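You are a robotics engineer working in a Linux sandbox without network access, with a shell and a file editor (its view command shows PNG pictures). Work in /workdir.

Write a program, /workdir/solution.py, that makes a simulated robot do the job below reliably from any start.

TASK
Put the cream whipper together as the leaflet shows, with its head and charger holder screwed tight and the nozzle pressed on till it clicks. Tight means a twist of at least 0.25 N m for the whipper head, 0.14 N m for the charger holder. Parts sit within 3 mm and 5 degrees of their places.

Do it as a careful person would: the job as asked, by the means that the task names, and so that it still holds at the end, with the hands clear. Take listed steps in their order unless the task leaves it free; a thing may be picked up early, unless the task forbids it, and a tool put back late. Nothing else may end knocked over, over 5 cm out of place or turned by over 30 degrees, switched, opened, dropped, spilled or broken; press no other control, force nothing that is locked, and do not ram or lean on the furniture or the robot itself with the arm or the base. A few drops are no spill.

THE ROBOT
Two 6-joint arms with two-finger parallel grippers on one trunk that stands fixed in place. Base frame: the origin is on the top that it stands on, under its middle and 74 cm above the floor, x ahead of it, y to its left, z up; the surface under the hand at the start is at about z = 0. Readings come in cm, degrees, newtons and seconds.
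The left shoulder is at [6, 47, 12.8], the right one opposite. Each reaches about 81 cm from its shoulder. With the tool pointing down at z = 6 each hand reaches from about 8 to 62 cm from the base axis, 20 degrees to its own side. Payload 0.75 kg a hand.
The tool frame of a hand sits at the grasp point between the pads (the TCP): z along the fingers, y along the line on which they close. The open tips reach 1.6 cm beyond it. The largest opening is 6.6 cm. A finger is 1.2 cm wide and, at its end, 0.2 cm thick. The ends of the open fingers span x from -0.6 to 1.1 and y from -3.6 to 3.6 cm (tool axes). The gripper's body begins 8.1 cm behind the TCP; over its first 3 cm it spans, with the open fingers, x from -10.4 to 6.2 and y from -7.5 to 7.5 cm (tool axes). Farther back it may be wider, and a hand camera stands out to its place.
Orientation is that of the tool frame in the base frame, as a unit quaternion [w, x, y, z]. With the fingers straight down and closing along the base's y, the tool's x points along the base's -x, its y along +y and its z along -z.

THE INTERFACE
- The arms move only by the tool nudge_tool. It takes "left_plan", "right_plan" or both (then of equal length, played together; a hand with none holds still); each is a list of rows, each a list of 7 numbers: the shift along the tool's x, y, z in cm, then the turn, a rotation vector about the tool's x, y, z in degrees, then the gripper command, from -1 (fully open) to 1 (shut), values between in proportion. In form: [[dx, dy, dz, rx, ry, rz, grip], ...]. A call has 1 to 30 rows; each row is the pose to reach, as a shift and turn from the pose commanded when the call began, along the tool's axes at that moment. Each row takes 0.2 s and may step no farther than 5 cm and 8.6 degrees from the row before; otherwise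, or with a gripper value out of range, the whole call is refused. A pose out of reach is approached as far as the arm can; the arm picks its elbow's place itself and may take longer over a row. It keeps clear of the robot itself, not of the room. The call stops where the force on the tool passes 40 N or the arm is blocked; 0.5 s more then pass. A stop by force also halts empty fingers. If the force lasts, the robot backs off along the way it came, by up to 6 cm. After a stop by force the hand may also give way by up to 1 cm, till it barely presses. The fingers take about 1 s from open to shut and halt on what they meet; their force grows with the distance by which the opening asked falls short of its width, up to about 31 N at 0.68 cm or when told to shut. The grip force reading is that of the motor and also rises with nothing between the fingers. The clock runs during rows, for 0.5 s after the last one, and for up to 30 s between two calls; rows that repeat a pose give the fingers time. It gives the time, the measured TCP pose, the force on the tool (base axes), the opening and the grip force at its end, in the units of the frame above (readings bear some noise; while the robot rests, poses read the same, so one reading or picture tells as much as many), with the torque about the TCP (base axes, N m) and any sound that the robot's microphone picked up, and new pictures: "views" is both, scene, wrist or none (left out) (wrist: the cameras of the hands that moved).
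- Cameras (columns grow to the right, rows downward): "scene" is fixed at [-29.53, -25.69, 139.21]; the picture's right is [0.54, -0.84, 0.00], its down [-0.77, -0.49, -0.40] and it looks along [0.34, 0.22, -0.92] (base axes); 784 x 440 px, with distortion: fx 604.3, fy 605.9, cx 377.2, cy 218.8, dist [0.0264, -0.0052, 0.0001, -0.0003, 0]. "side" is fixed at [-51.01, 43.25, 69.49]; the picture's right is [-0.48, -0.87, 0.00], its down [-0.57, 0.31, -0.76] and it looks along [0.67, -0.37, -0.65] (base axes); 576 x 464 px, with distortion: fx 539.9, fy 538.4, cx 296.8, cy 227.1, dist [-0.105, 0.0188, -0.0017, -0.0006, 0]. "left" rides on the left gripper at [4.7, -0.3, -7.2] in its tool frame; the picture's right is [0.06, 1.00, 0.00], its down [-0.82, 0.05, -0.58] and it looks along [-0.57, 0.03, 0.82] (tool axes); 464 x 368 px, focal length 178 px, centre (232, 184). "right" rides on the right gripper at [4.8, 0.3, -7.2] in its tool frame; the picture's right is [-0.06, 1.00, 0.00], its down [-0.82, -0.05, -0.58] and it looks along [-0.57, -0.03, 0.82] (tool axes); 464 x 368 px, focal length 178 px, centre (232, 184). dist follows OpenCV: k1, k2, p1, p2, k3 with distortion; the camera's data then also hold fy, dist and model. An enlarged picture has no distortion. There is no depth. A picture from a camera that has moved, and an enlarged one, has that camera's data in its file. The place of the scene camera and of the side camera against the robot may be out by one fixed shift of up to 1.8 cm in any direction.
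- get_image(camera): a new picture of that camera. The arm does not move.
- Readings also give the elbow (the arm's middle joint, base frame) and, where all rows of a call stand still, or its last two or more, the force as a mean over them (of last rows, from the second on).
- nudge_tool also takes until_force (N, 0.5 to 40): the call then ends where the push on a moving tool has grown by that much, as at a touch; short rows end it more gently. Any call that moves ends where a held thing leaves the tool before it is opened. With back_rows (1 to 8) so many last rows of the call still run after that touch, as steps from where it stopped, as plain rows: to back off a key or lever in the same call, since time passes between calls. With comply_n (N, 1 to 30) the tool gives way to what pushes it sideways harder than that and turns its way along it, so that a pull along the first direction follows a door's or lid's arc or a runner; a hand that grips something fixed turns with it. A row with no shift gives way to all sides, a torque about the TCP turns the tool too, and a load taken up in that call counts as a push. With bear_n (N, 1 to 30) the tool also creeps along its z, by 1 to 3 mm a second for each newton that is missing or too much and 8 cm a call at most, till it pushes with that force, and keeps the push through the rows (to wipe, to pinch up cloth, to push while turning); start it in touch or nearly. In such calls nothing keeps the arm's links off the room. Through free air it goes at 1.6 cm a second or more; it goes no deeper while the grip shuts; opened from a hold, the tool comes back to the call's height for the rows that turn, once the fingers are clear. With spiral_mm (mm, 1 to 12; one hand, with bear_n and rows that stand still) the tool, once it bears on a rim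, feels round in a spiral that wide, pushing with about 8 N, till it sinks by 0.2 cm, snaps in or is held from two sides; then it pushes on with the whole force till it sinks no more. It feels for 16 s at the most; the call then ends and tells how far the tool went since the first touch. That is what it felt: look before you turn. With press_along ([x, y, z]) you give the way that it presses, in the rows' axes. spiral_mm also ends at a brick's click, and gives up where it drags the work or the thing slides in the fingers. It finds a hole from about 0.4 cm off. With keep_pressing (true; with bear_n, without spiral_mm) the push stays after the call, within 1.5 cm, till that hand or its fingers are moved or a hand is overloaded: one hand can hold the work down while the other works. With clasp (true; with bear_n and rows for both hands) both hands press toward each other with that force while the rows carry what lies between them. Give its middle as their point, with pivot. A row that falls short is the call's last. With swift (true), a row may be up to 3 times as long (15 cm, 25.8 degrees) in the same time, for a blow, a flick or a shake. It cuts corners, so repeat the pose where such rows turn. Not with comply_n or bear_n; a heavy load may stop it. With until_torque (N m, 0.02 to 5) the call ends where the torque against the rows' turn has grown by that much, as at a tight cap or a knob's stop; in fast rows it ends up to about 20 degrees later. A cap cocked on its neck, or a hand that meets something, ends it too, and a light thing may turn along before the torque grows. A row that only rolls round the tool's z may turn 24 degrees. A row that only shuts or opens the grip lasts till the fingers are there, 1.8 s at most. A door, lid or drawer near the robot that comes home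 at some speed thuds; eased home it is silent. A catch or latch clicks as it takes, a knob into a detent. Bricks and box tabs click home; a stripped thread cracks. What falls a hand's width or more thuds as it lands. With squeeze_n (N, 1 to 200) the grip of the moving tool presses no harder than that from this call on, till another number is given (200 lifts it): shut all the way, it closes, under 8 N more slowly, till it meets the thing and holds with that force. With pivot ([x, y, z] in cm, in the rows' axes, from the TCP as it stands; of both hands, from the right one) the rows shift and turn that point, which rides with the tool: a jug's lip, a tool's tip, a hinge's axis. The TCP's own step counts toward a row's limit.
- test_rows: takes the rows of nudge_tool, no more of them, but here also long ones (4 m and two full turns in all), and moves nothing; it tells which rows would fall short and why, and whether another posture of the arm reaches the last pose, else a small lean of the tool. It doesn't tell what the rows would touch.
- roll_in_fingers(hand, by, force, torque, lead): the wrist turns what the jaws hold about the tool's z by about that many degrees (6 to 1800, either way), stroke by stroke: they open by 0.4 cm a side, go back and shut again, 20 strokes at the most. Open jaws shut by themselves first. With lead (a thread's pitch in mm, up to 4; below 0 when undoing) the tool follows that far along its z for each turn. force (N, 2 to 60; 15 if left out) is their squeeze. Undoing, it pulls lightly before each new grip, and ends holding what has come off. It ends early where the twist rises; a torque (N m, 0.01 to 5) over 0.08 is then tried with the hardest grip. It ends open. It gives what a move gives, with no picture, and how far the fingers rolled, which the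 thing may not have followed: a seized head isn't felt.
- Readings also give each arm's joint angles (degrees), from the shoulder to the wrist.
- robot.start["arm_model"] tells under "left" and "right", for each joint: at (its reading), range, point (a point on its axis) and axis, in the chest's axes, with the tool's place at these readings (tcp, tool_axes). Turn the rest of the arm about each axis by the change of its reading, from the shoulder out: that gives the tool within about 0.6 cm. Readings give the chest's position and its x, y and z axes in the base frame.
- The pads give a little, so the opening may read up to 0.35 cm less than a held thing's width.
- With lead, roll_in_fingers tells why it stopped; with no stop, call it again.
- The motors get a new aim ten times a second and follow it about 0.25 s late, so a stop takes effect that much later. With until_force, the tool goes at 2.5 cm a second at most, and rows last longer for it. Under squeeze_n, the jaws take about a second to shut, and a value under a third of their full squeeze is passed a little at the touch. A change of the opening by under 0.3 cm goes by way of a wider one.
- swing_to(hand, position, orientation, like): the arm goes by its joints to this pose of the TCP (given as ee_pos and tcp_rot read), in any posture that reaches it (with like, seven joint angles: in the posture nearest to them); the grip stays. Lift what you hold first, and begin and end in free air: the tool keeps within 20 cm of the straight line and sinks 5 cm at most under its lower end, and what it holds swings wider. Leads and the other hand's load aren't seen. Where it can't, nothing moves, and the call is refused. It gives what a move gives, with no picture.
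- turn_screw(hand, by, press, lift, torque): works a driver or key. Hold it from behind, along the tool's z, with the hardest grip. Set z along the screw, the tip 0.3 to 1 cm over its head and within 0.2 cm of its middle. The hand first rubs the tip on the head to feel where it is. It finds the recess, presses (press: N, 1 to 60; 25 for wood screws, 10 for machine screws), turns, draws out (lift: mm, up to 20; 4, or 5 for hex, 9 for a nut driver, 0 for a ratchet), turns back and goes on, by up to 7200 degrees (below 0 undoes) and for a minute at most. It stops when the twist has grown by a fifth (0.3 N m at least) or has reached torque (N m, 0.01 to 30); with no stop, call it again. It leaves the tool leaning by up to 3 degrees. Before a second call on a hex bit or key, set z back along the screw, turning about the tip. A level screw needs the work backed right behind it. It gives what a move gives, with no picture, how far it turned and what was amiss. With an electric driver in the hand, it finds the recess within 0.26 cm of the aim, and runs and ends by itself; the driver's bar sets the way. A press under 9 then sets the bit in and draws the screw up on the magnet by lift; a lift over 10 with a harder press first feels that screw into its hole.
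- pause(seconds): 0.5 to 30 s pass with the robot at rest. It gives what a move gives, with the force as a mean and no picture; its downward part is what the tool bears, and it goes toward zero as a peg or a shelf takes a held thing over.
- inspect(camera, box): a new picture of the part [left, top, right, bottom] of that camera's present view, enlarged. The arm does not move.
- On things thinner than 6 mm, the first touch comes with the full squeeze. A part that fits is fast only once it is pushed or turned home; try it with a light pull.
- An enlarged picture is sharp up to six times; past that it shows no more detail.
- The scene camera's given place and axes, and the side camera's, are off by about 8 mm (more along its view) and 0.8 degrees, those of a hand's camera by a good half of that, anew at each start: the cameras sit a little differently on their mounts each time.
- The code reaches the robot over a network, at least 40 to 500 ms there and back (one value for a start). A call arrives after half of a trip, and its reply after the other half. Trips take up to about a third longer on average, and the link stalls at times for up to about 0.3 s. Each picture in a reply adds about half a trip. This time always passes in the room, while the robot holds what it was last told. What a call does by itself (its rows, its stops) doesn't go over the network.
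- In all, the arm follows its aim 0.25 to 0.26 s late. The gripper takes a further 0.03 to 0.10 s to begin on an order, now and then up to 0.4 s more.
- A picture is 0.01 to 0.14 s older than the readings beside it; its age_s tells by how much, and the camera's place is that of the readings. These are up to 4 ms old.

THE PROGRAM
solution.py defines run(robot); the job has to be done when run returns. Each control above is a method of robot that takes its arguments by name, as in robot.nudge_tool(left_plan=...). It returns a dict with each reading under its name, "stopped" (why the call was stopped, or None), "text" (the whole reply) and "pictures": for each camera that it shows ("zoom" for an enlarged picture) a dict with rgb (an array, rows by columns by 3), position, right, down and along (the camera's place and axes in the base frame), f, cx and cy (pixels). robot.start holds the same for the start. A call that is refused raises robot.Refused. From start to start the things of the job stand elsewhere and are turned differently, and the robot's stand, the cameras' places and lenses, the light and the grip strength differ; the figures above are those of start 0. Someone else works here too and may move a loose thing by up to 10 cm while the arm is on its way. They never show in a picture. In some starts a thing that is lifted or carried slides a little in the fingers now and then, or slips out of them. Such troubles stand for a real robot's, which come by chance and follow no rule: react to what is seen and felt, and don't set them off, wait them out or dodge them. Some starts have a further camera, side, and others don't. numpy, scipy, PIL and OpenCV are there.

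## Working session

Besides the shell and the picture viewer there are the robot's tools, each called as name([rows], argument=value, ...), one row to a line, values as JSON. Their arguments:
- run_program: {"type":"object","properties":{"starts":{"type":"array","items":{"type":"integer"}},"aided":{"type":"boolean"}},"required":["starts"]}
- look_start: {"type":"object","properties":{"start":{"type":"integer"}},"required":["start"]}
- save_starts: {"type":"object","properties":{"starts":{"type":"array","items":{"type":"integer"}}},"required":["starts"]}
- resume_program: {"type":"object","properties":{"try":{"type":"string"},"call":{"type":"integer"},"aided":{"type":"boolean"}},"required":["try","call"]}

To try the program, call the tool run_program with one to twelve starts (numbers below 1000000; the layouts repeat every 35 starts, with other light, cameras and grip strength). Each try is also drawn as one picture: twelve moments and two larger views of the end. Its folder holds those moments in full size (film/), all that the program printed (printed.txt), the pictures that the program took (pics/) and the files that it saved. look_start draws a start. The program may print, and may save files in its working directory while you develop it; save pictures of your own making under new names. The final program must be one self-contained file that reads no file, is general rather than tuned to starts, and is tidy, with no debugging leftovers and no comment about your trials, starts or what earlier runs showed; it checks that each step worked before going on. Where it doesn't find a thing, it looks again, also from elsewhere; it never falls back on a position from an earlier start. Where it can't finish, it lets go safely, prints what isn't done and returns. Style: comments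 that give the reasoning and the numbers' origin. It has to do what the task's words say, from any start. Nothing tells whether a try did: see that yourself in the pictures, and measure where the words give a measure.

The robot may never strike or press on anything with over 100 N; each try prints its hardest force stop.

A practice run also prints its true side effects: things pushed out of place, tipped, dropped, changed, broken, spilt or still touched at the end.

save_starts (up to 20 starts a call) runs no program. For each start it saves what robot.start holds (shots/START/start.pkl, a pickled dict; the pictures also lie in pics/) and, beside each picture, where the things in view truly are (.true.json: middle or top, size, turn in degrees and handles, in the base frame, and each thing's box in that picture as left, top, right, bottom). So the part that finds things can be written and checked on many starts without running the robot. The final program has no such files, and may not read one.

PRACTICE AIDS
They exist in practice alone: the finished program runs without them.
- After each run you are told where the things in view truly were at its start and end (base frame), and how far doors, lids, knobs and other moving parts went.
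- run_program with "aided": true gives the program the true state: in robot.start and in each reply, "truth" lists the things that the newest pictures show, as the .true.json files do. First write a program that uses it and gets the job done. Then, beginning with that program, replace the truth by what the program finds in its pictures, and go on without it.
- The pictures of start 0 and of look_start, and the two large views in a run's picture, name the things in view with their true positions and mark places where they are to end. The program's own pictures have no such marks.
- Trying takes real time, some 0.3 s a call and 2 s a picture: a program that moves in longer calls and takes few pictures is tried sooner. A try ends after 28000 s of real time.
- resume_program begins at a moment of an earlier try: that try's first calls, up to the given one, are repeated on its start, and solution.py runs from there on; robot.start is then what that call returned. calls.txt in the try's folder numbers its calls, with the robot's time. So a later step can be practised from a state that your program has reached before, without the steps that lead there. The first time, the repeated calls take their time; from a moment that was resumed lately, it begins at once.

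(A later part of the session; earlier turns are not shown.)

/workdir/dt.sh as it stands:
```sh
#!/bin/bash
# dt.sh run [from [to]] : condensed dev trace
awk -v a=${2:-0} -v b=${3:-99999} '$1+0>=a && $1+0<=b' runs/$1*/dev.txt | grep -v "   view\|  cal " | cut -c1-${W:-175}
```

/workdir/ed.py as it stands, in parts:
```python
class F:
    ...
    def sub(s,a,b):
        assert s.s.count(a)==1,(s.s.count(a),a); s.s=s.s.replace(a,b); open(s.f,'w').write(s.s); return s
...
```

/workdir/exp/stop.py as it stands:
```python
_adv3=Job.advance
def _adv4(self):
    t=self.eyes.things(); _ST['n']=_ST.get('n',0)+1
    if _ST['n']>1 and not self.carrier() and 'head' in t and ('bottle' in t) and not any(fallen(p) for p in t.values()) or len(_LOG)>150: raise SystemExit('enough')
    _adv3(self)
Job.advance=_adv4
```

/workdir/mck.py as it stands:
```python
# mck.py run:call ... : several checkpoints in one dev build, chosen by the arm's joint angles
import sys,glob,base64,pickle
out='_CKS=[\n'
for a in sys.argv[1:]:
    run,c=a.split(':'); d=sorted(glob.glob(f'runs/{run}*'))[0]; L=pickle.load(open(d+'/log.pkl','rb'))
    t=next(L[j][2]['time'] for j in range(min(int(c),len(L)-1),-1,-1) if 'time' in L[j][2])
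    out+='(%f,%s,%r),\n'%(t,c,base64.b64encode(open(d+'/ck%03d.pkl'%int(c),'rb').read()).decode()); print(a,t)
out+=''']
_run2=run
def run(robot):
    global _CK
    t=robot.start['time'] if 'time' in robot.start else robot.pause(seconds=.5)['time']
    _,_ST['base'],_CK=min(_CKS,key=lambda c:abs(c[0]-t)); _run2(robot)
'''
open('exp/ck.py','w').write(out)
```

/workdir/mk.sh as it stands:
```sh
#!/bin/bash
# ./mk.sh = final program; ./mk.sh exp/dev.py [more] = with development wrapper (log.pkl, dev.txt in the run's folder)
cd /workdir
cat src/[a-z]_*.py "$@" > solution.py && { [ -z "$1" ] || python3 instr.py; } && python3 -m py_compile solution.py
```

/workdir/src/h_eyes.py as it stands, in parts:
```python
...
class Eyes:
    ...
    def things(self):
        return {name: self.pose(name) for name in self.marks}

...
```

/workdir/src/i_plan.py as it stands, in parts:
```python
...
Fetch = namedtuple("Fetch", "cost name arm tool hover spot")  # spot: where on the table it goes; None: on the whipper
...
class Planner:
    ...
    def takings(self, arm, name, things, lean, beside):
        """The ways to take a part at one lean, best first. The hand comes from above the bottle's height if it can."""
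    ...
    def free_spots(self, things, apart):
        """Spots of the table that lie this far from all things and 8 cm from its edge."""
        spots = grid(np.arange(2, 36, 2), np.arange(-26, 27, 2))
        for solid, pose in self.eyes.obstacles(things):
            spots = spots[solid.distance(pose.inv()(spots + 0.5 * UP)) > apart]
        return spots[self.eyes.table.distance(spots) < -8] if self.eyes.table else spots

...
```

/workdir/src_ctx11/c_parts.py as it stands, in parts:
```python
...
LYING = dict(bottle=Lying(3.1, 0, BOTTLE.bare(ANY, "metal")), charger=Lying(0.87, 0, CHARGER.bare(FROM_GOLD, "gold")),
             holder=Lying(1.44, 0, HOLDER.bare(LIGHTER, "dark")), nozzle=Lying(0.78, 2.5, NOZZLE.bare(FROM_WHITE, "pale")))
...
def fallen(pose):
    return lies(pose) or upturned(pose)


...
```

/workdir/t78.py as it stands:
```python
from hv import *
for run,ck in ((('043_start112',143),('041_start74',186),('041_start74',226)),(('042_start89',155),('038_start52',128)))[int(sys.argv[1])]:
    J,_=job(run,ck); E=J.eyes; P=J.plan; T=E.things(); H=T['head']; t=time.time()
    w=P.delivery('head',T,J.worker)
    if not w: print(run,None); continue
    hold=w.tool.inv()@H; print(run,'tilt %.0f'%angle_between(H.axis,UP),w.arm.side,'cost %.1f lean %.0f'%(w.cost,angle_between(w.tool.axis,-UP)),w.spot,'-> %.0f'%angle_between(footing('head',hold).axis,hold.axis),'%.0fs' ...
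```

```bash
cd /workdir; python3 - <<'E'
from ed import F
i=F('i')
i.sub('return tilt / 20 if name','return (tilt / 45) ** 2 if name')
i.sub('''  # what counts is whether it can then be taken aslant
                onward = self.takings(arm, name, {**things, name: end}, -38, beside)''','''  # what counts is whether it can then be taken so as to stand it up
                onward = self.takings(arm, name, {**things, name: end}, -38 if name in LYING else 0, beside)''')
i.sub('''        spots = self.free_spots(rest, 3.5)
''','''        spots = self.free_spots(rest, 6 if fallen(things[name]) else 3.5)  # a fallen part needs room to tip or roll
''')
i.sub('''        best = Fetch(np.inf, name, None, None, None, None)
''','''        if spot is None and fallen(things[name]) and name not in LYING:
            return None  # a flat part is stood up on the table first
        best = Fetch(np.inf, name, None, None, None, None)
''')
E
./mk.sh; (python3 t78.py 0 > v/a2.txt 2>&1 & python3 t78.py 1 > v/b2.txt 2>&1; wait); cat v/a2.txt v/b2.txt
python3 mck.py 043_start112:143 041_start74:166 2>&1 | tail -1; python3 mck.py 043_start112:143 036_start74:80; sed -i 's/>150/>260/' exp/stop.py; ./mk.sh exp/dev.py exp/ck.py exp/stop.py
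```

```text
043_start112 tilt 147 left cost 8.5 lean 0 [ 4. 12.  0.] -> 88 2s
041_start74 tilt 174 left cost 8.2 lean 36 [ 6. 14.  0.] -> 79 11s
041_start74 tilt 94 left cost 3.0 lean 0 [ 6. 14.  0.] -> 35 1s
042_start89 tilt 89 left cost 3.0 lean 0 [12.  0.  0.] -> 30 1s
038_start52 tilt 91 right cost 5.9 lean 0 [  6. -12.   0.] -> 32 7s
FileNotFoundError: [Errno 2] No such file or directory: 'runs/041_start74/ck166.pkl'
043_start112:143 350.6
036_start74:80 206.5
```

```bash
cd /workdir && ls && wc -l src/*.py && tail -c 600 solution.py && diff -r src src_ctx11 | head -150
```

```text
__pycache__
cal6.pkl
cams.pkl
ck.sh
dt.sh
dv.py
e1.py
e2.py
e3.py
e4.py
e5.py
e6.py
e7.py
e8.py
ed.py
exp
fin.py
final_ctx10.py
final_ctx11.py
hands.pkl
hands.py
hv.py
instr.py
lv.py
mck.py
mk.sh
mont.py
pics
rp.py
runs
shots
sights
sights.py
solution.py
src
src_ctx10
src_ctx11
src_ctx11a
src_ctx5
src_ctx6
src_ctx7
src_ctx8
src_ctx9
start0
t1.py
t10.py
t11.py
t12.py
t13.py
t14.py
t15.py
t16.py
t17.py
t18.py
t19.py
t2.py
t20.py
t21.py
t22.py
t23.py
t24.py
t25.py
t26.py
t27.py
t28.py
t29.py
t3.py
t30.py
t31.py
t32.py
t33.py
t34.py
t35.py
t36.py
t37.py
t38.py
t39.py
t4.py
t40.py
t41.py
t42.py
t43.py
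t44.py
t45.py
t46.py
t47.py
t48.py
t49.py
t5.py
t50.py
t51.py
t52.py
t53.py
t54.py
t55.py
t56.py
t57.py
t58.py
t59.py
t6.py
t60.py
t61.py
t62.py
t63.py
t64.py
t65.py
t66.py
t67.py
t68.py
t69.py
t7.py
t70.py
t71.py
t72.py
t73.py
t74.py
t75.py
t76.py
t77.py
t78.py
t8.py
t9.py
tr.py
v
vs.py
    97 src/a_math.py
   392 src/b_vision.py
   200 src/c_parts.py
    47 src/d_kin.py
   136 src/e_survey.py
   295 src/f_arm.py
   152 src/g_find.py
   314 src/h_eyes.py
   344 src/i_plan.py
   476 src/j_job.py
    27 src/z_run.py
  2480 total
lChHP6mZmZmZmZpHP6mZmZmZmZpHP6mZmZmZmZplatcFAABdlChHP6mZmZmZmZpHP6mZmZmZmZpHP6mZmZmZmZpldYwEZmFzdJSPlHViLg=='),
]
_run2=run
def run(robot):
    global _CK
    t=robot.start['time'] if 'time' in robot.start else robot.pause(seconds=.5)['time']
    _,_ST['base'],_CK=min(_CKS,key=lambda c:abs(c[0]-t)); _run2(robot)
_adv3=Job.advance
def _adv4(self):
    t=self.eyes.things(); _ST['n']=_ST.get('n',0)+1
    if _ST['n']>1 and not self.carrier() and 'head' in t and ('bottle' in t) and not any(fallen(p) for p in t.values()) or len(_LOG)>260: raise SystemExit('enough')
    _adv3(self)
Job.advance=_adv4
diff -r src/f_arm.py src_ctx11/f_arm.py
59d58
<         self.clarity = 1.0  # how well the load showed when it was gripped; a pale one fades in a blurred picture
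diff -r src/h_eyes.py src_ctx11/h_eyes.py
309,311c309
<         if fresh:
<             arm.clarity = found.merit
<         elif arm.firm and found.merit < np.clip(0.7 * arm.clarity, 0.1, 0.22):
---
>         if arm.firm and found.merit < 0.22 and not fresh:
diff -r src/i_plan.py src_ctx11/i_plan.py
25c25
<         return (0, -18, 18, -36, 36, -40, 45) if name == "head" else (-36, -40)
---
>         return [lean for lean in (0, -18, -36, -40) if angle_between(pose.axis, UP) + lean < 105 or lean < -30]
33c33
<     return [hand(heading, lean) for heading in (HEADINGS if abs(pose.axis[2]) > 0.97 else bearing(pose.axis) + vec(0, 180))]
---
>     return [hand(heading, lean) for heading in (HEADINGS if abs(pose.axis[2]) > 0.97 else [bearing(pose.axis)])]
55,60d54
< def tilt_cost(name, hold):
<     """A head that is set down tilted by over 50 degrees won't tip onto its foot, and has to be turned once more."""
<     tilt = angle_between(footing(name, hold).axis, hold.axis)
<     return (tilt / 45) ** 2 if name == "head" and tilt > 50 else 0.0
< 
< 
168c162
<                     cost += extra + slant_cost(lean) + tilt_cost(name, tool.inv() @ pose) + self.misgiving(arm, tool, 2)
---
>                     cost += extra + slant_cost(lean) + self.misgiving(arm, tool, 2)
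190,192c184,185
<             end = resting(name, poses[-1] @ hold)
<             if fallen(end) and cost < np.inf:  # what counts is whether it can then be taken so as to stand it up
<                 onward = self.takings(arm, name, {**things, name: end}, -38 if name in LYING else 0, beside)
---
>             if crosswise(hold) and name in LYING and cost < np.inf:  # what counts is whether it can then be taken aslant
>                 onward = self.takings(arm, name, {**things, name: resting(name, poses[-1] @ hold)}, -38, beside)
200,201d192
<         if spot is None and fallen(things[name]) and name not in LYING:
<             return None  # a flat part is stood up on the table first
227c218
<         spots = self.free_spots(rest, 6 if fallen(things[name]) else 3.5)  # a fallen part needs room to tip or roll
---
>         spots = self.free_spots(rest, 3.5)
```

resume_program(try="043_start112", call=143, aided=true)

```text
start 112: the program ran to its end; ended at 2749 s after 295 calls; force stops 0; side effects: none; picture: runs/044_start112/film.png
truly, at the start (base frame, cm): whipper bottle middle [7.5, 10.6, 6.7], turned 117.0 degrees; whipper gasket middle [13.6, -18.2, 0.6], turned -114.0 degrees; gas charger middle [4.7, -20.1, 3.3], turned -105.0 degrees; whipper head middle [13.3, -1.3, 2.2], turned -66.0 degrees; charger holder middle [22.0, 19.9, 3.6], turned -66.0 degrees; whipper nozzle middle [6.7, 28.2, 2.2], turned -31.0 degrees
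truly, at the end (base frame, cm): whipper bottle middle [19.9, 8.3, 6.7], turned 133.0 degrees; whipper gasket middle [19.9, 8.3, 13.4], turned 22.0 degrees; gas charger middle [4.7, -20.1, 3.3], turned -105.0 degrees; whipper head middle [4.4, 7.6, 3.1], turned 113.0 degrees; charger holder middle [22.0, 19.9, 3.6], turned -66.0 degrees; whipper nozzle middle [6.7, 28.2, 2.2], turned -31.0 degrees
44: the head has fallen over
115: the head is nowhere to be seen
159: the head is nowhere to be seen
204: the head is nowhere to be seen
248: the head is nowhere to be seen
293: the head is nowhere to be seen
295: Traceback (most recent call last):
  File "solution.py", line 2574, in run
    try: _run(_Spy(robot))
         ~~~~^^^^^^^^^^^^^
  File "solution.py", line 2475, in run
    if not attempt(job.advance):
           ~~~~~~~^^^^^^^^^^^^^
  File "solution.py", line 2462, in attempt
    action(*arguments)
    ~~~~~~^^^^^^^^^^^^
  File "solution.py", line 2592, in _adv4
    if _ST['n']>1 and not self.carrier() and 'head' in t and ('bottle' in t) and not any(fallen(p) for p in t.values()) or len(_LOG)>260: raise SystemExit('enough')
                                                                                                                                          ^^^^^^^^^^^^^^^^^^^^^^^^^^
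SystemExit: enough

cpu 1474 calls 296 time 2748
```

```bash
cd /workdir && ./dt.sh 044_start112 0 160 | cut -c1-220 | head -150
```

```text
  0  484 ADVANCE ('head', 'on')
  0  484 >> pick head left lean 0 cost 8.5
  5  500   sight head 0.56 [ 2.3  -0.77]y-0 TILT148 fit-mark [-0.09 -0.01 -0.38] tilt 147.4 true z [-1.7, 6.6]
 11  508   sight head 0.47 [ 2.35 -0.8 ]y-0 TILT148 fit-mark [-0.08 -0.   -0.31] tilt 147.0 true z [-1.7, 6.6]
 16  516   hand head 0.36/0.36 pinch [0.32 0.   1.41] axis [-0.54  0.    0.84] w 5.69 err [-0.03 -0.25 -0.09] tilt 147.0/147
 18  518   hand head 0.37/0.37 pinch [ 0.28 -0.    1.49] axis [-0.54  0.    0.84] w 5.69 err [-0.08 -0.27 -0.18] tilt 146.9/147
 19  522 >> put left [ 4. 12.  0.]
 20  529   TRUE head in left moved [ 0.64  0.4  -0.29] tilt 122
 21  534   TRUE head in left moved [-0.3   0.18 -0.24] tilt 88
 22  534   hand head 0.41/0.41 pinch [ 0.28 -0.    1.48] axis [-0.54  0.    0.84] w 5.69 err [ 0.22 -0.61 -0.05] tilt 87.7/88
 23  538   TRUE head in left moved [0.2  0.07 0.08] tilt 88
 29  547   TRUE head at [ 6.2 15.   3.3] moved [ 2.5  2.6 -0.2] tilt 90
 29  547 ADVANCE ('head', 'on')
 29  547 >> seek head gasket
 30  555   TRUE head at [ 9.6 18.7  2.4] moved [ 3.4  3.7 -0.9] tilt 90
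 44  719 PRINT the head has fallen over
 46  744 ADVANCE ('head', 'on')
 46  744 >> pick head left lean 18 cost 4.1
 51  759   sight head 0.55 [-1.26  0.21]y2 TILT90 fit-mark [ 0.12 -0.11 -0.22] tilt 87.7 true z [-2.2, 7.0]
 54  764   sight head 0.64 [-1.2   0.19]y2 TILT90 fit-mark [ 0.07 -0.05 -0.09] tilt 88.6 true z [-2.2, 7.0]
 60  773   hand head 0.58/0.58 pinch [0.08 0.03 1.06] axis [-0.96 -0.    0.28] w 5.7 err [ 0.32 -0.54 -0.05] tilt 88.9/90
 62  776   hand head 0.51/0.51 pinch [0.15 0.04 1.12] axis [-0.95 -0.    0.31] w 5.67 err [ 0.31 -0.55 -0.  ] tilt 90.5/92
 63  779 >> put left [ 4. 12.  0.]
 64  786   TRUE head in left moved [-0.17 -0.07 -0.36] tilt 53
 65  786   hand head 0.49/0.48 pinch [0.15 0.04 1.15] axis [-0.94 -0.    0.33] w 5.64 err [ 0.34 -0.56  0.12] tilt 49.7/53
 69  794   TRUE head at [4.1 7.7 3.2] moved [4.48 7.15 1.78] tilt 108
 70  796   TRUE head at [4.4 7.6 3.1] moved [ 0.3 -0.1 -0.1] tilt 113
 70  796 ADVANCE ('head', 'on')
 70  796 >> seek head gasket
115 1202 PRINT the head is nowhere to be seen
115 1202 >> regroup
117 1204 ADVANCE ('head', 'on')
117 1204 >> seek head gasket
159 1596 PRINT the head is nowhere to be seen
159 1596 >> regroup
  File "solution.py", line 2574, in run
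    try: _run(_Spy(robot))
         ~~~~^^^^^^^^^^^^^
  File "solution.py", line 2475, in run
    if not attempt(job.advance):
           ~~~~~~~^^^^^^^^^^^^^
  File "solution.py", line 2462, in attempt
    action(*arguments)
    ~~~~~~^^^^^^^^^^^^
  File "solution.py", line 2592, in _adv4
    if _ST['n']>1 and not self.carrier() and 'head' in t and ('bottle' in t) and not any(fallen(p) for p in t.values()) or len(_LOG)>260: raise SystemExit('enough')
                                                                                                                                          ^^^^^^^^^^^^^^^^^^^^^^^^^^
SystemExit: enough
```

View /workdir/runs/044_start112/film.png

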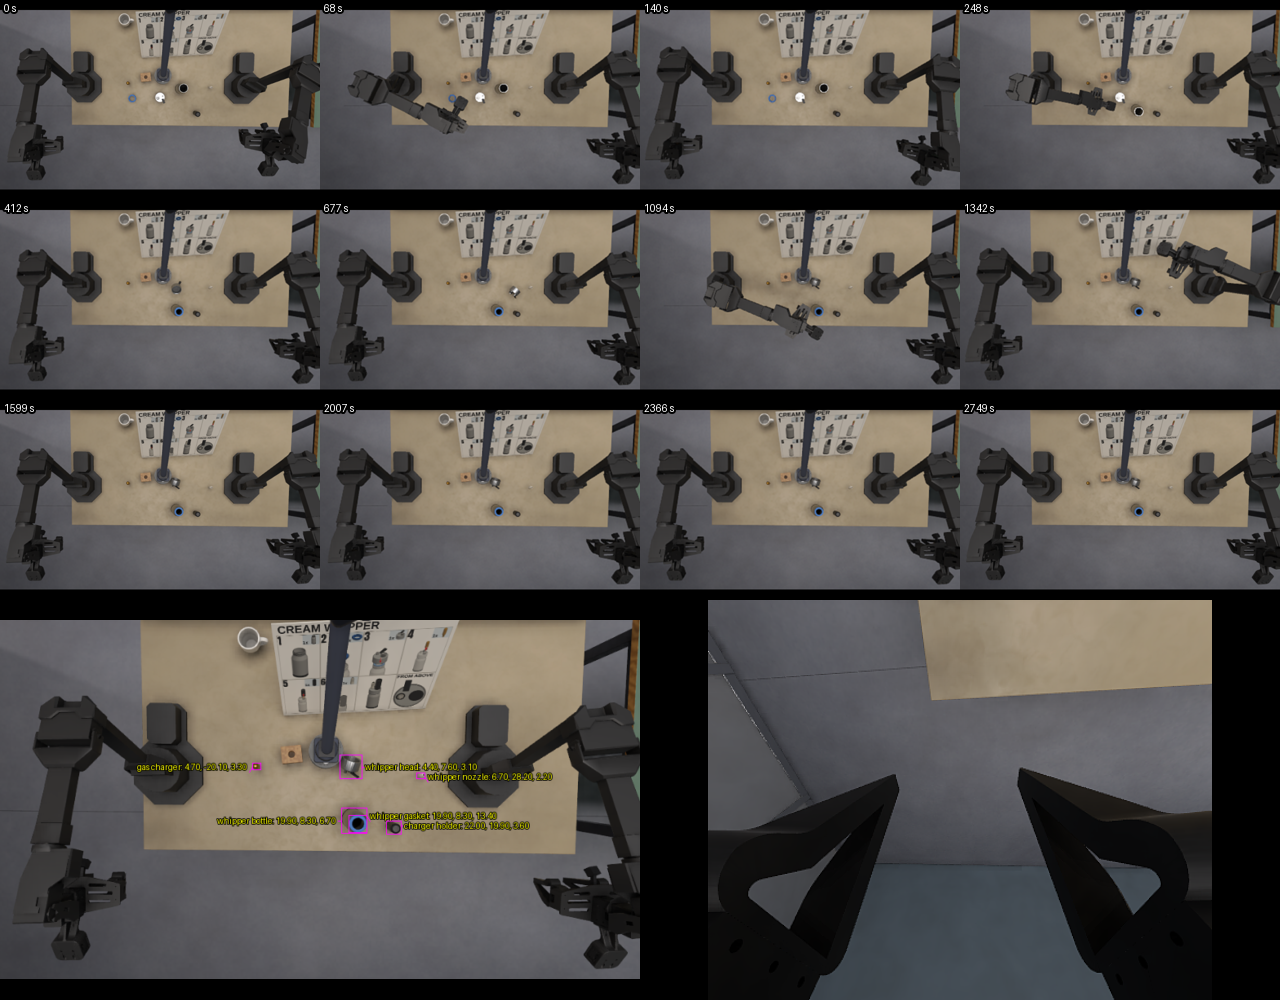

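```bash
cd /workdir && cat src/i_plan.py
```

```text
# ---------------------------------------------------------------- choosing how to do it

HEADINGS = range(0, 360, 15)
Fetch = namedtuple("Fetch", "cost name arm tool hover spot")  # spot: where on the table it goes; None: on the whipper
# What it costs to stand a part on the table and take it anew. The charger stands on its neck and tips easily.
DETOUR = dict(gasket=2.0, head=1.2, charger=5.0, holder=2.0, nozzle=1.2)


def hand(heading, lean=0):
    """Fingers down and the hand camera looking toward the heading; with lean, the fingers point a little that way."""
    return spin(heading) @ pitch(180 - lean)


def leans(name, pose):
    """The angles at which a part may be held: from its axis if it is a tall one that lies, else from the vertical.

    A tall part that has toppled needs a quarter turn, for which the hand leans back as far as its motor clears the table.
    Failing that, it is held crosswise and laid down the right way round first. For a flat one, see footing.
    """
    if lies(pose) and name in LYING:
        return -38, -45, 52, -55, 60, 90, -90, -72, 72, -110, 110, -130
    if fallen(pose):
        return (0, -18, 18, -36, 36, -40, 45) if name == "head" else (-36, -40)
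    return 0, 15, -15, 30, -30, 45, -45


def turnings(name, pose, lean):
    """The tool's orientations at one lean that have the fingers close across the part's axis."""
    if lies(pose) and name in LYING:
        return [pose.R @ hand(180 * (lean < 0), lean)]
    return [hand(heading, lean) for heading in (HEADINGS if abs(pose.axis[2]) > 0.97 else bearing(pose.axis) + vec(0, 180))]


def crosswise(hold):
    """Whether the hand can't stand the part upright."""
    return hold.axis[2] > -0.4


def footing(name, hold):
    """What a held part is set down on: its foot, or if it is held crosswise, the place under its middle.

    A flat part is then stood on its rim, with the hand leaning forward till its camera nears the table, and tips onto its
    foot when it is let go. A head that lay upside down only gets onto its side that way, and needs a second go.
    """
    if not crosswise(hold):
        return hold
    if name in LYING:
        return hold @ lying(name, MID, 0).inv()
    level = Pose(hold(SHAPES[name].middle), pitch(59 - 180))
    return level @ Pose((level.inv() @ hold)(hoops((SHAPES[name].radius, 0)))[:, 2].min() * UP)


def tilt_cost(name, hold):
    """A head that is set down tilted by over 50 degrees won't tip onto its foot, and has to be turned once more."""
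    tilt = angle_between(footing(name, hold).axis, hold.axis)
    return (tilt / 45) ** 2 if name == "head" and tilt > 50 else 0.0


def slant_cost(lean):
    """Leaning pads let a part creep, and leaning back brings the hand's motor down."""
    return (lean / 28) ** 2 + 0.3 * (lean < 0)


def grasp(name, pose, R):
    """The tool pose, turned as R, that has the pads' middle on the part's axis."""
    grip, raised = GRIPS[name], 0.5 * (name == "gasket" and upturned(pose))  # so that the tips clear the table
    depth = grip.depth + 0.4 * (name == "head" and lies(pose))  # well past its widest, or it could be squeezed out
    return Pose(pose(grip.height * UP) + raised * UP, R) @ Pose((-TIP_X, 0, depth - TIP))


def opening_for(name):
    return min(OPEN, GRIPS[name].width + 2.2)


def misses_lever(tool, head):
    """The lever points along the head's y; from 20 degrees before its x to 60 after, the open fingers pass it."""
    return abs(wrap(bearing(tool.R[:, 1]) - head.yaw - 20, 180)) <= 30


def upright(hold, heading):
    """The tool's orientation, with this heading, at which the part that it holds stands upright."""
    R = between(pitch(180) @ hold.axis, UP) @ pitch(180)
    return spin(heading + 90 - bearing(R[:, 1])) @ R


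def carrying(hold, heading, foot, aside=0.0):
    """The tool pose that has the part upright with its foot at a point, or that far beyond it along the heading."""
    R = upright(hold, heading)
    return Pose(foot + aside * spin(heading)[:, 0] - R @ hold.p, R)


def peek(name, hold, things, heading):
    """How far beyond its seat a part is held at first. The nozzle needs that only if the holder is on the camera's side.

    It is less if the hand leans, as a seat past x = 5.4 in the tool frame would run off the hand camera's picture.
    """
    if name == "nozzle" and abs(wrap(heading - things["head"].yaw)) < 90:
        return 0.0
    seat = SEATS[name]
    below = hold((SHAPES[seat.on].height - seat.over - 1.2) * UP)
    return min(seat.aside, (5.4 - below[0]) / -hold.axis[2])


def stance(bottle, heading):
    """The way to a side grip: down before the bottle, then in. The hand's motor is on top, its camera underneath.

    The tips pass the axis by 0.8 cm only, as the fingers' roots are too narrow for the bottle.
    """
    return [Pose(bottle.p + spin(heading) @ vec(-back, 0, z), spin(heading) @ pitch(95))
            for back, z in ((10, 20), (9, 13), (7, 7.5), (0.8, 7.5))]


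def without(things, *names):
    return {name: pose for name, pose in things.items() if name not in names}


class Planner:
    """Geometry only: which arm takes a part and how, and where the whipper is built. things maps names to poses."""

    def __init__(self, arms, eyes):
        self.arms, self.eyes = arms, eyes
        self.failed = []  # (arm, tool pose) of the takings and settings that went wrong, so that others are tried first
        self.useless = []  # (arm, name, hold) of the parts that had to be put back

    def other(self, arm):
        return next(other for other in self.arms.values() if other is not arm)

    def room(self, arm, things, beside=None):
        """beside: the other arm's joint angles, if not its present ones."""
        other = self.other(arm)
        balls = Balls(other.balls(other.angles if beside is None else beside, OPEN))
        return Room(arm, self.eyes.obstacles(things) + [(balls, Pose())])

    @staticmethod
    def cost(room, poses, opening, least=0.5, like=PARK, elbow=28):
        """Low for a run of poses that is well clear of everything and far from the joints' limits; inf if it can't be.

        At an elbow reading of 28 degrees the arm has 1 cm of reach left; beyond 145 it is too stiff to touch gently.
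        """
        path = room.arm.solve(poses, like)
        if path is None or not all(a[2] > elbow and abs(a[5]) < 165 and bent(a, like) for a in path):
            return np.inf
        gap, elbows = room.gap(path, opening), np.array(path)[:, 2]
        strain = (abs(path[0][5]) / 240 + abs(path[0][3]) / 120 + max(0, 25 - min(abs(a[4]) for a in path)) / 10
                  + max(0, 42 - elbows.min()) / 30 + max(0, elbows.max() - 145) / 8)
        return np.inf if gap < least else 1.2 * max(0.0, least + 1.3 - gap) + strain

    def misgiving(self, arm, tool, axis):
        """A surcharge for each failure at this place with this axis of the tool pointing the same way."""
        return 1.5 * sum(other is arm and norm(pose.p - tool.p) < 1.5 and angle_between(pose.R[:, axis], tool.R[:, axis]) < 12
                         for other, pose in self.failed)

    def takings(self, arm, name, things, lean, beside):
        """The ways to take a part at one lean, best first. The hand comes from above the bottle's height if it can."""
        room, pose, ways = self.room(arm, without(things, name), beside), things[name], []
        for R in turnings(name, pose, lean):
            tool = grasp(name, pose, R)
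            if name == "head" and not (fallen(pose) or misses_lever(tool, pose)):
                continue
            for extra, height in ((0, 16), (0.5, 10)):
                rise = max(height - GRIPS[name].height, 10 if name == "bottle" else 5)
                hover = rise / -tool.axis[2]
                cost = self.cost(room, [tool.moved(rise * UP), *[backed(tool, f * hover) for f in (1, 0.6, 0.3, 0)],
                                        tool.moved(rise / 2 * UP)], opening_for(name))
                if cost < np.inf:
                    cost += extra + slant_cost(lean) + tilt_cost(name, tool.inv() @ pose) + self.misgiving(arm, tool, 2)
                    ways.append(Fetch(cost, name, arm, tool, hover, None))
                    break
        return sorted(ways, key=lambda way: way.cost)

    def setting(self, arm, name, hold, things, beside=None, spot=None):
        """(cost, heading) of the best way to put a held part on the whipper, or on a spot of the table."""
        met = ["gasket", "charger"] + ["bottle"] * (name in ("gasket", "head"))  # what the hand has to come close to
        room = self.room(arm, without(things, *met) if spot is None else things, beside)
        least, elbow = (0.3, 28) if arm.load else (0.55, 38)  # a plan keeps a reserve, as no part sits quite as planned
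        repeats = sum(other is arm and part == name and angle_between(held.axis, hold.axis) < 7
                      for other, part, held in self.useless)

        def way(heading):
            if spot is not None:
                poses = [carrying(footing(name, hold), heading, spot + z * UP) for z in (10, 5, 0)]
            else:
                seat = SEATS[name]
                poses = [carrying(hold, heading, seat_point(name, things, z), aside)
                         for z, aside in ((seat.over + 3, peek(name, hold, things, heading)), (seat.over + 1, 0), (seat.rest, 0))]
            cost = self.cost(room, poses + [backed(poses[-1], 6)], opening_for(name), least, elbow=elbow)
            cost += self.misgiving(arm, poses[-1], 1) + 1.5 * max(0, repeats - 1) * (spot is None)
            end = resting(name, poses[-1] @ hold)
            if fallen(end) and cost < np.inf:  # what counts is whether it can then be taken so as to stand it up
                onward = self.takings(arm, name, {**things, name: end}, -38 if name in LYING else 0, beside)
                cost += onward[0].cost if onward else 20
            return cost, heading

        return (np.inf, 0) if crosswise(hold) and spot is None else min(way(heading) for heading in HEADINGS)

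    def fetch(self, name, things, arms, beside=PARK, spot=None):
        """The best way for one of these arms to take a part and set it on the whipper, or on a spot; None if none."""
        if spot is None and fallen(things[name]) and name not in LYING:
            return None  # a flat part is stood up on the table first
        best = Fetch(np.inf, name, None, None, None, None)
        for lean in leans(name, things[name]):
            again = slant_cost(lean) * (spot is None)  # the lean tells once more where the part has to fit
            for arm in arms if slant_cost(lean) + again < best.cost else ():
                for way in self.takings(arm, name, things, lean, beside)[:1]:
                    if way.cost + again < best.cost:
                        cost, _ = self.setting(arm, name, way.tool.inv() @ things[name], without(things, name), beside, spot)
                        best = min(best, way._replace(cost=way.cost + again + cost, spot=spot), key=lambda way: way.cost)
        return best if best.arm else None

    def easiest(self, arm, name, things):
        """The least cost for this arm of merely taking a part."""
        best = np.inf
        for lean in leans(name, things[name]):
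            if slant_cost(lean) < best:
                best = min([best] + [way.cost for way in self.takings(arm, name, things, lean, PARK)])
        return best

    def fitters(self, name, worker):
        """The arms that may put a part on. The nozzle is pressed on while the other arm holds the bottle."""
        return [worker] if name == "nozzle" else [worker, self.other(worker)]

    def relay(self, name, things, worker):
        """The best way to stand a part where it is easier to take, with the cost of going on from there; or None."""
        rest, choices = without(things, name), []
        spots = self.free_spots(rest, 6 if fallen(things[name]) else 3.5)  # a fallen part needs room to tip or roll
        for giver in self.arms.values():
            def guess(spot):  # best at 42 cm from both shoulders, with room all round
                return (max(abs(norm(spot - SHOULDER[arm.side]) - 42) for arm in (giver, worker)) / 3
                        + max(0, 14 - norm(spot - things["bottle"].p))
                        + max(0, 10 - min(norm(pose.p - spot) for pose in rest.values())))

            found = 0
            for spot in sorted(spots, key=guess)[:30:2] if self.easiest(giver, name, things) < np.inf else ():
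                onward = self.fetch(name, dict(rest, **{name: Pose(spot, spin(things[name].yaw))}), self.fitters(name, worker))
                way = onward and self.fetch(name, things, [giver], spot=spot)
                if way:
                    choices.append(way._replace(cost=way.cost + onward.cost + DETOUR[name]))
                    found += 1
                if found == 3:
                    break
        return min(choices, key=lambda way: way.cost, default=None)

    def clearing(self, name, things):
        """The best way to move a loose part that hems this one in to a roomy spot; or None."""
        ways = []
        for other in [other for other in things if other in SEATS and other != name and other not in self.eyes.built]:
            rest = without(things, other)
            if min(self.easiest(arm, name, rest) for arm in self.arms.values()) < np.inf:
                spots = [spot for spot in self.free_spots(rest, 5) if norm(spot - things[name].p) > 14]
                for spot in sorted(spots, key=lambda spot: norm(spot - things[other].p))[:20:4]:
                    ways.append(self.fetch(other, things, self.arms.values(), spot=spot))
        return min(filter(None, ways), key=lambda way: way.cost + DETOUR[way.name], default=None)

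    def delivery(self, name, things, worker):
        """The best way to bring a part to the whipper, or a stage nearer to it; or None."""
        ways = [self.fetch(name, things, self.fitters(name, worker))]
        if not ways[0] or ways[0].cost > DETOUR[name] + 1.5:
            ways.append(self.relay(name, things, worker))
        if not any(ways) and min(self.easiest(arm, name, things) for arm in self.arms.values()) == np.inf:
            return self.clearing(name, things)
        return min(filter(None, ways), key=lambda way: way.cost, default=None)

    def viewpoint(self, arm, point):
        """A level hand pose from which its camera sees a point 39 degrees aslant, as a tilt hardly shows from above."""
        room = self.room(arm, self.eyes.things())
        return min((Pose(point + spin(heading) @ vec(-6, 0, 6), hand(heading)) for heading in HEADINGS),
                   key=lambda pose: self.cost(room, [pose], OPEN) + norm(turn_of(pose.R @ arm.tool.R.T)) / 90)

    def screwing(self, worker, things):
        """The cost for this arm of turning parts on the bottle: 300 degrees of roll at the head's and holder's heights."""
        bottle = things["bottle"].p
        outward = bearing(bottle - SHOULDER[worker.side])
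        poses = [Pose(bottle + spin(outward) @ vec(out, 0, z), hand(outward + way * turned))
                 for out, z, way in ((0, 14, 1), (1.4, 26.5, -1)) for turned in range(-150, 151, 50)]
        return self.cost(self.room(worker, without(things, "bottle", *SEATS), PARK), poses, OPEN, 1.5)

    def steadying(self, helper, things, beside=None):
        """(cost, heading) of the best side grip on the bottle."""
        room, bottle = self.room(helper, without(things, *self.eyes.built), beside), things["bottle"]
        straight = bearing(bottle.p - SHOULDER[helper.side])
        return min((self.cost(room, stance(bottle, straight + off), OPEN, 1.0, READY) + abs(off) / 60, straight + off)
                   for off in range(-70, 71, 10))

    def free_spots(self, things, apart):
        """Spots of the table that lie this far from all things and 8 cm from its edge."""
        spots = grid(np.arange(2, 36, 2), np.arange(-26, 27, 2))
        for solid, pose in self.eyes.obstacles(things):
            spots = spots[solid.distance(pose.inv()(spots + 0.5 * UP)) > apart]
        return spots[self.eyes.table.distance(spots) < -8] if self.eyes.table else spots

    def effort(self, worker, things):
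        """The cost of the rest of the job, with the bottle where it is in things and this arm doing the turning."""
        helper = self.other(worker)
        total = self.screwing(worker, things)
        if total < np.inf:
            total += self.steadying(helper, without(things, "gasket", "head"), PARK)[0]
        head = Pose(things["bottle"].p + 12 * UP, spin(bearing(things["bottle"].p - SHOULDER[worker.side])))
        for name in SEATS:
            if total == np.inf or name in self.eyes.built:
                continue
            if name in things:
                way = self.fetch(name, things, self.fitters(name, worker))
                cost = way.cost + 0.5 * (way.arm is helper) if way else 30
                if cost > DETOUR[name] + 2:  # 2 stands for a relay's other three moves
                    cost = min(cost, min(self.easiest(arm, name, things) for arm in (worker, helper)) + DETOUR[name] + 2)
                total += cost
            things = without(things, name)
            if name in ("head", "holder"):
                things[name] = head if name == "head" else things["head"] @ Pose((*INLET, SEATS[name].rest))
        return total

    def site(self, things):
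        """(worker, spot): the arm that turns the parts, and where the bottle should stand (None: where it is)."""
        choices = [(np.inf if lies(things["bottle"]) else self.effort(arm, things), arm, None) for arm in self.arms.values()]
        if "gasket" not in self.eyes.built:
            rest = without(things, "bottle")

            def guess(arm, spot):  # best at 40 cm from the shoulder, with the parts in reach and room all round
                shared = norm(spot - SHOULDER[self.other(arm).side]) < 60
                far = sum(0.8 if shared and name != "nozzle" else 2 for name in rest
                          if name in SEATS and norm(rest[name].p - SHOULDER[arm.side]) > 62)
                near = min(norm(pose.p - spot) for pose in rest.values())
                return abs(norm(spot - SHOULDER[arm.side]) - 42) / 5 + far + max(0, 12 - near) / 2

            ranked = sorted(((arm, spot) for arm in self.arms.values() for spot in self.free_spots(rest, 5)),
                            key=lambda choice: guess(*choice))
            tried = []
            for arm, spot in ranked:
                if len(tried) == 7 or min(choice[0] for choice in choices) < 6:
                    break
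                there = dict(rest, bottle=Pose(spot))
                if any(arm is other and norm(spot - place) < 4 for other, place in tried) or self.screwing(arm, there) > 1.5:
                    continue
                cost = self.effort(arm, there)
                way = cost < np.inf and self.fetch("bottle", dict(rest, bottle=things["bottle"]), self.arms.values(), spot=spot)
                if way:
                    tried.append((arm, spot))
                    choices.append((cost + way.cost + 3, arm, spot))
        cost, arm, spot = min(choices, key=lambda choice: choice[0])
        if cost == np.inf:
            raise Mishap("there is no place to build the whipper")
        return arm, spot
```

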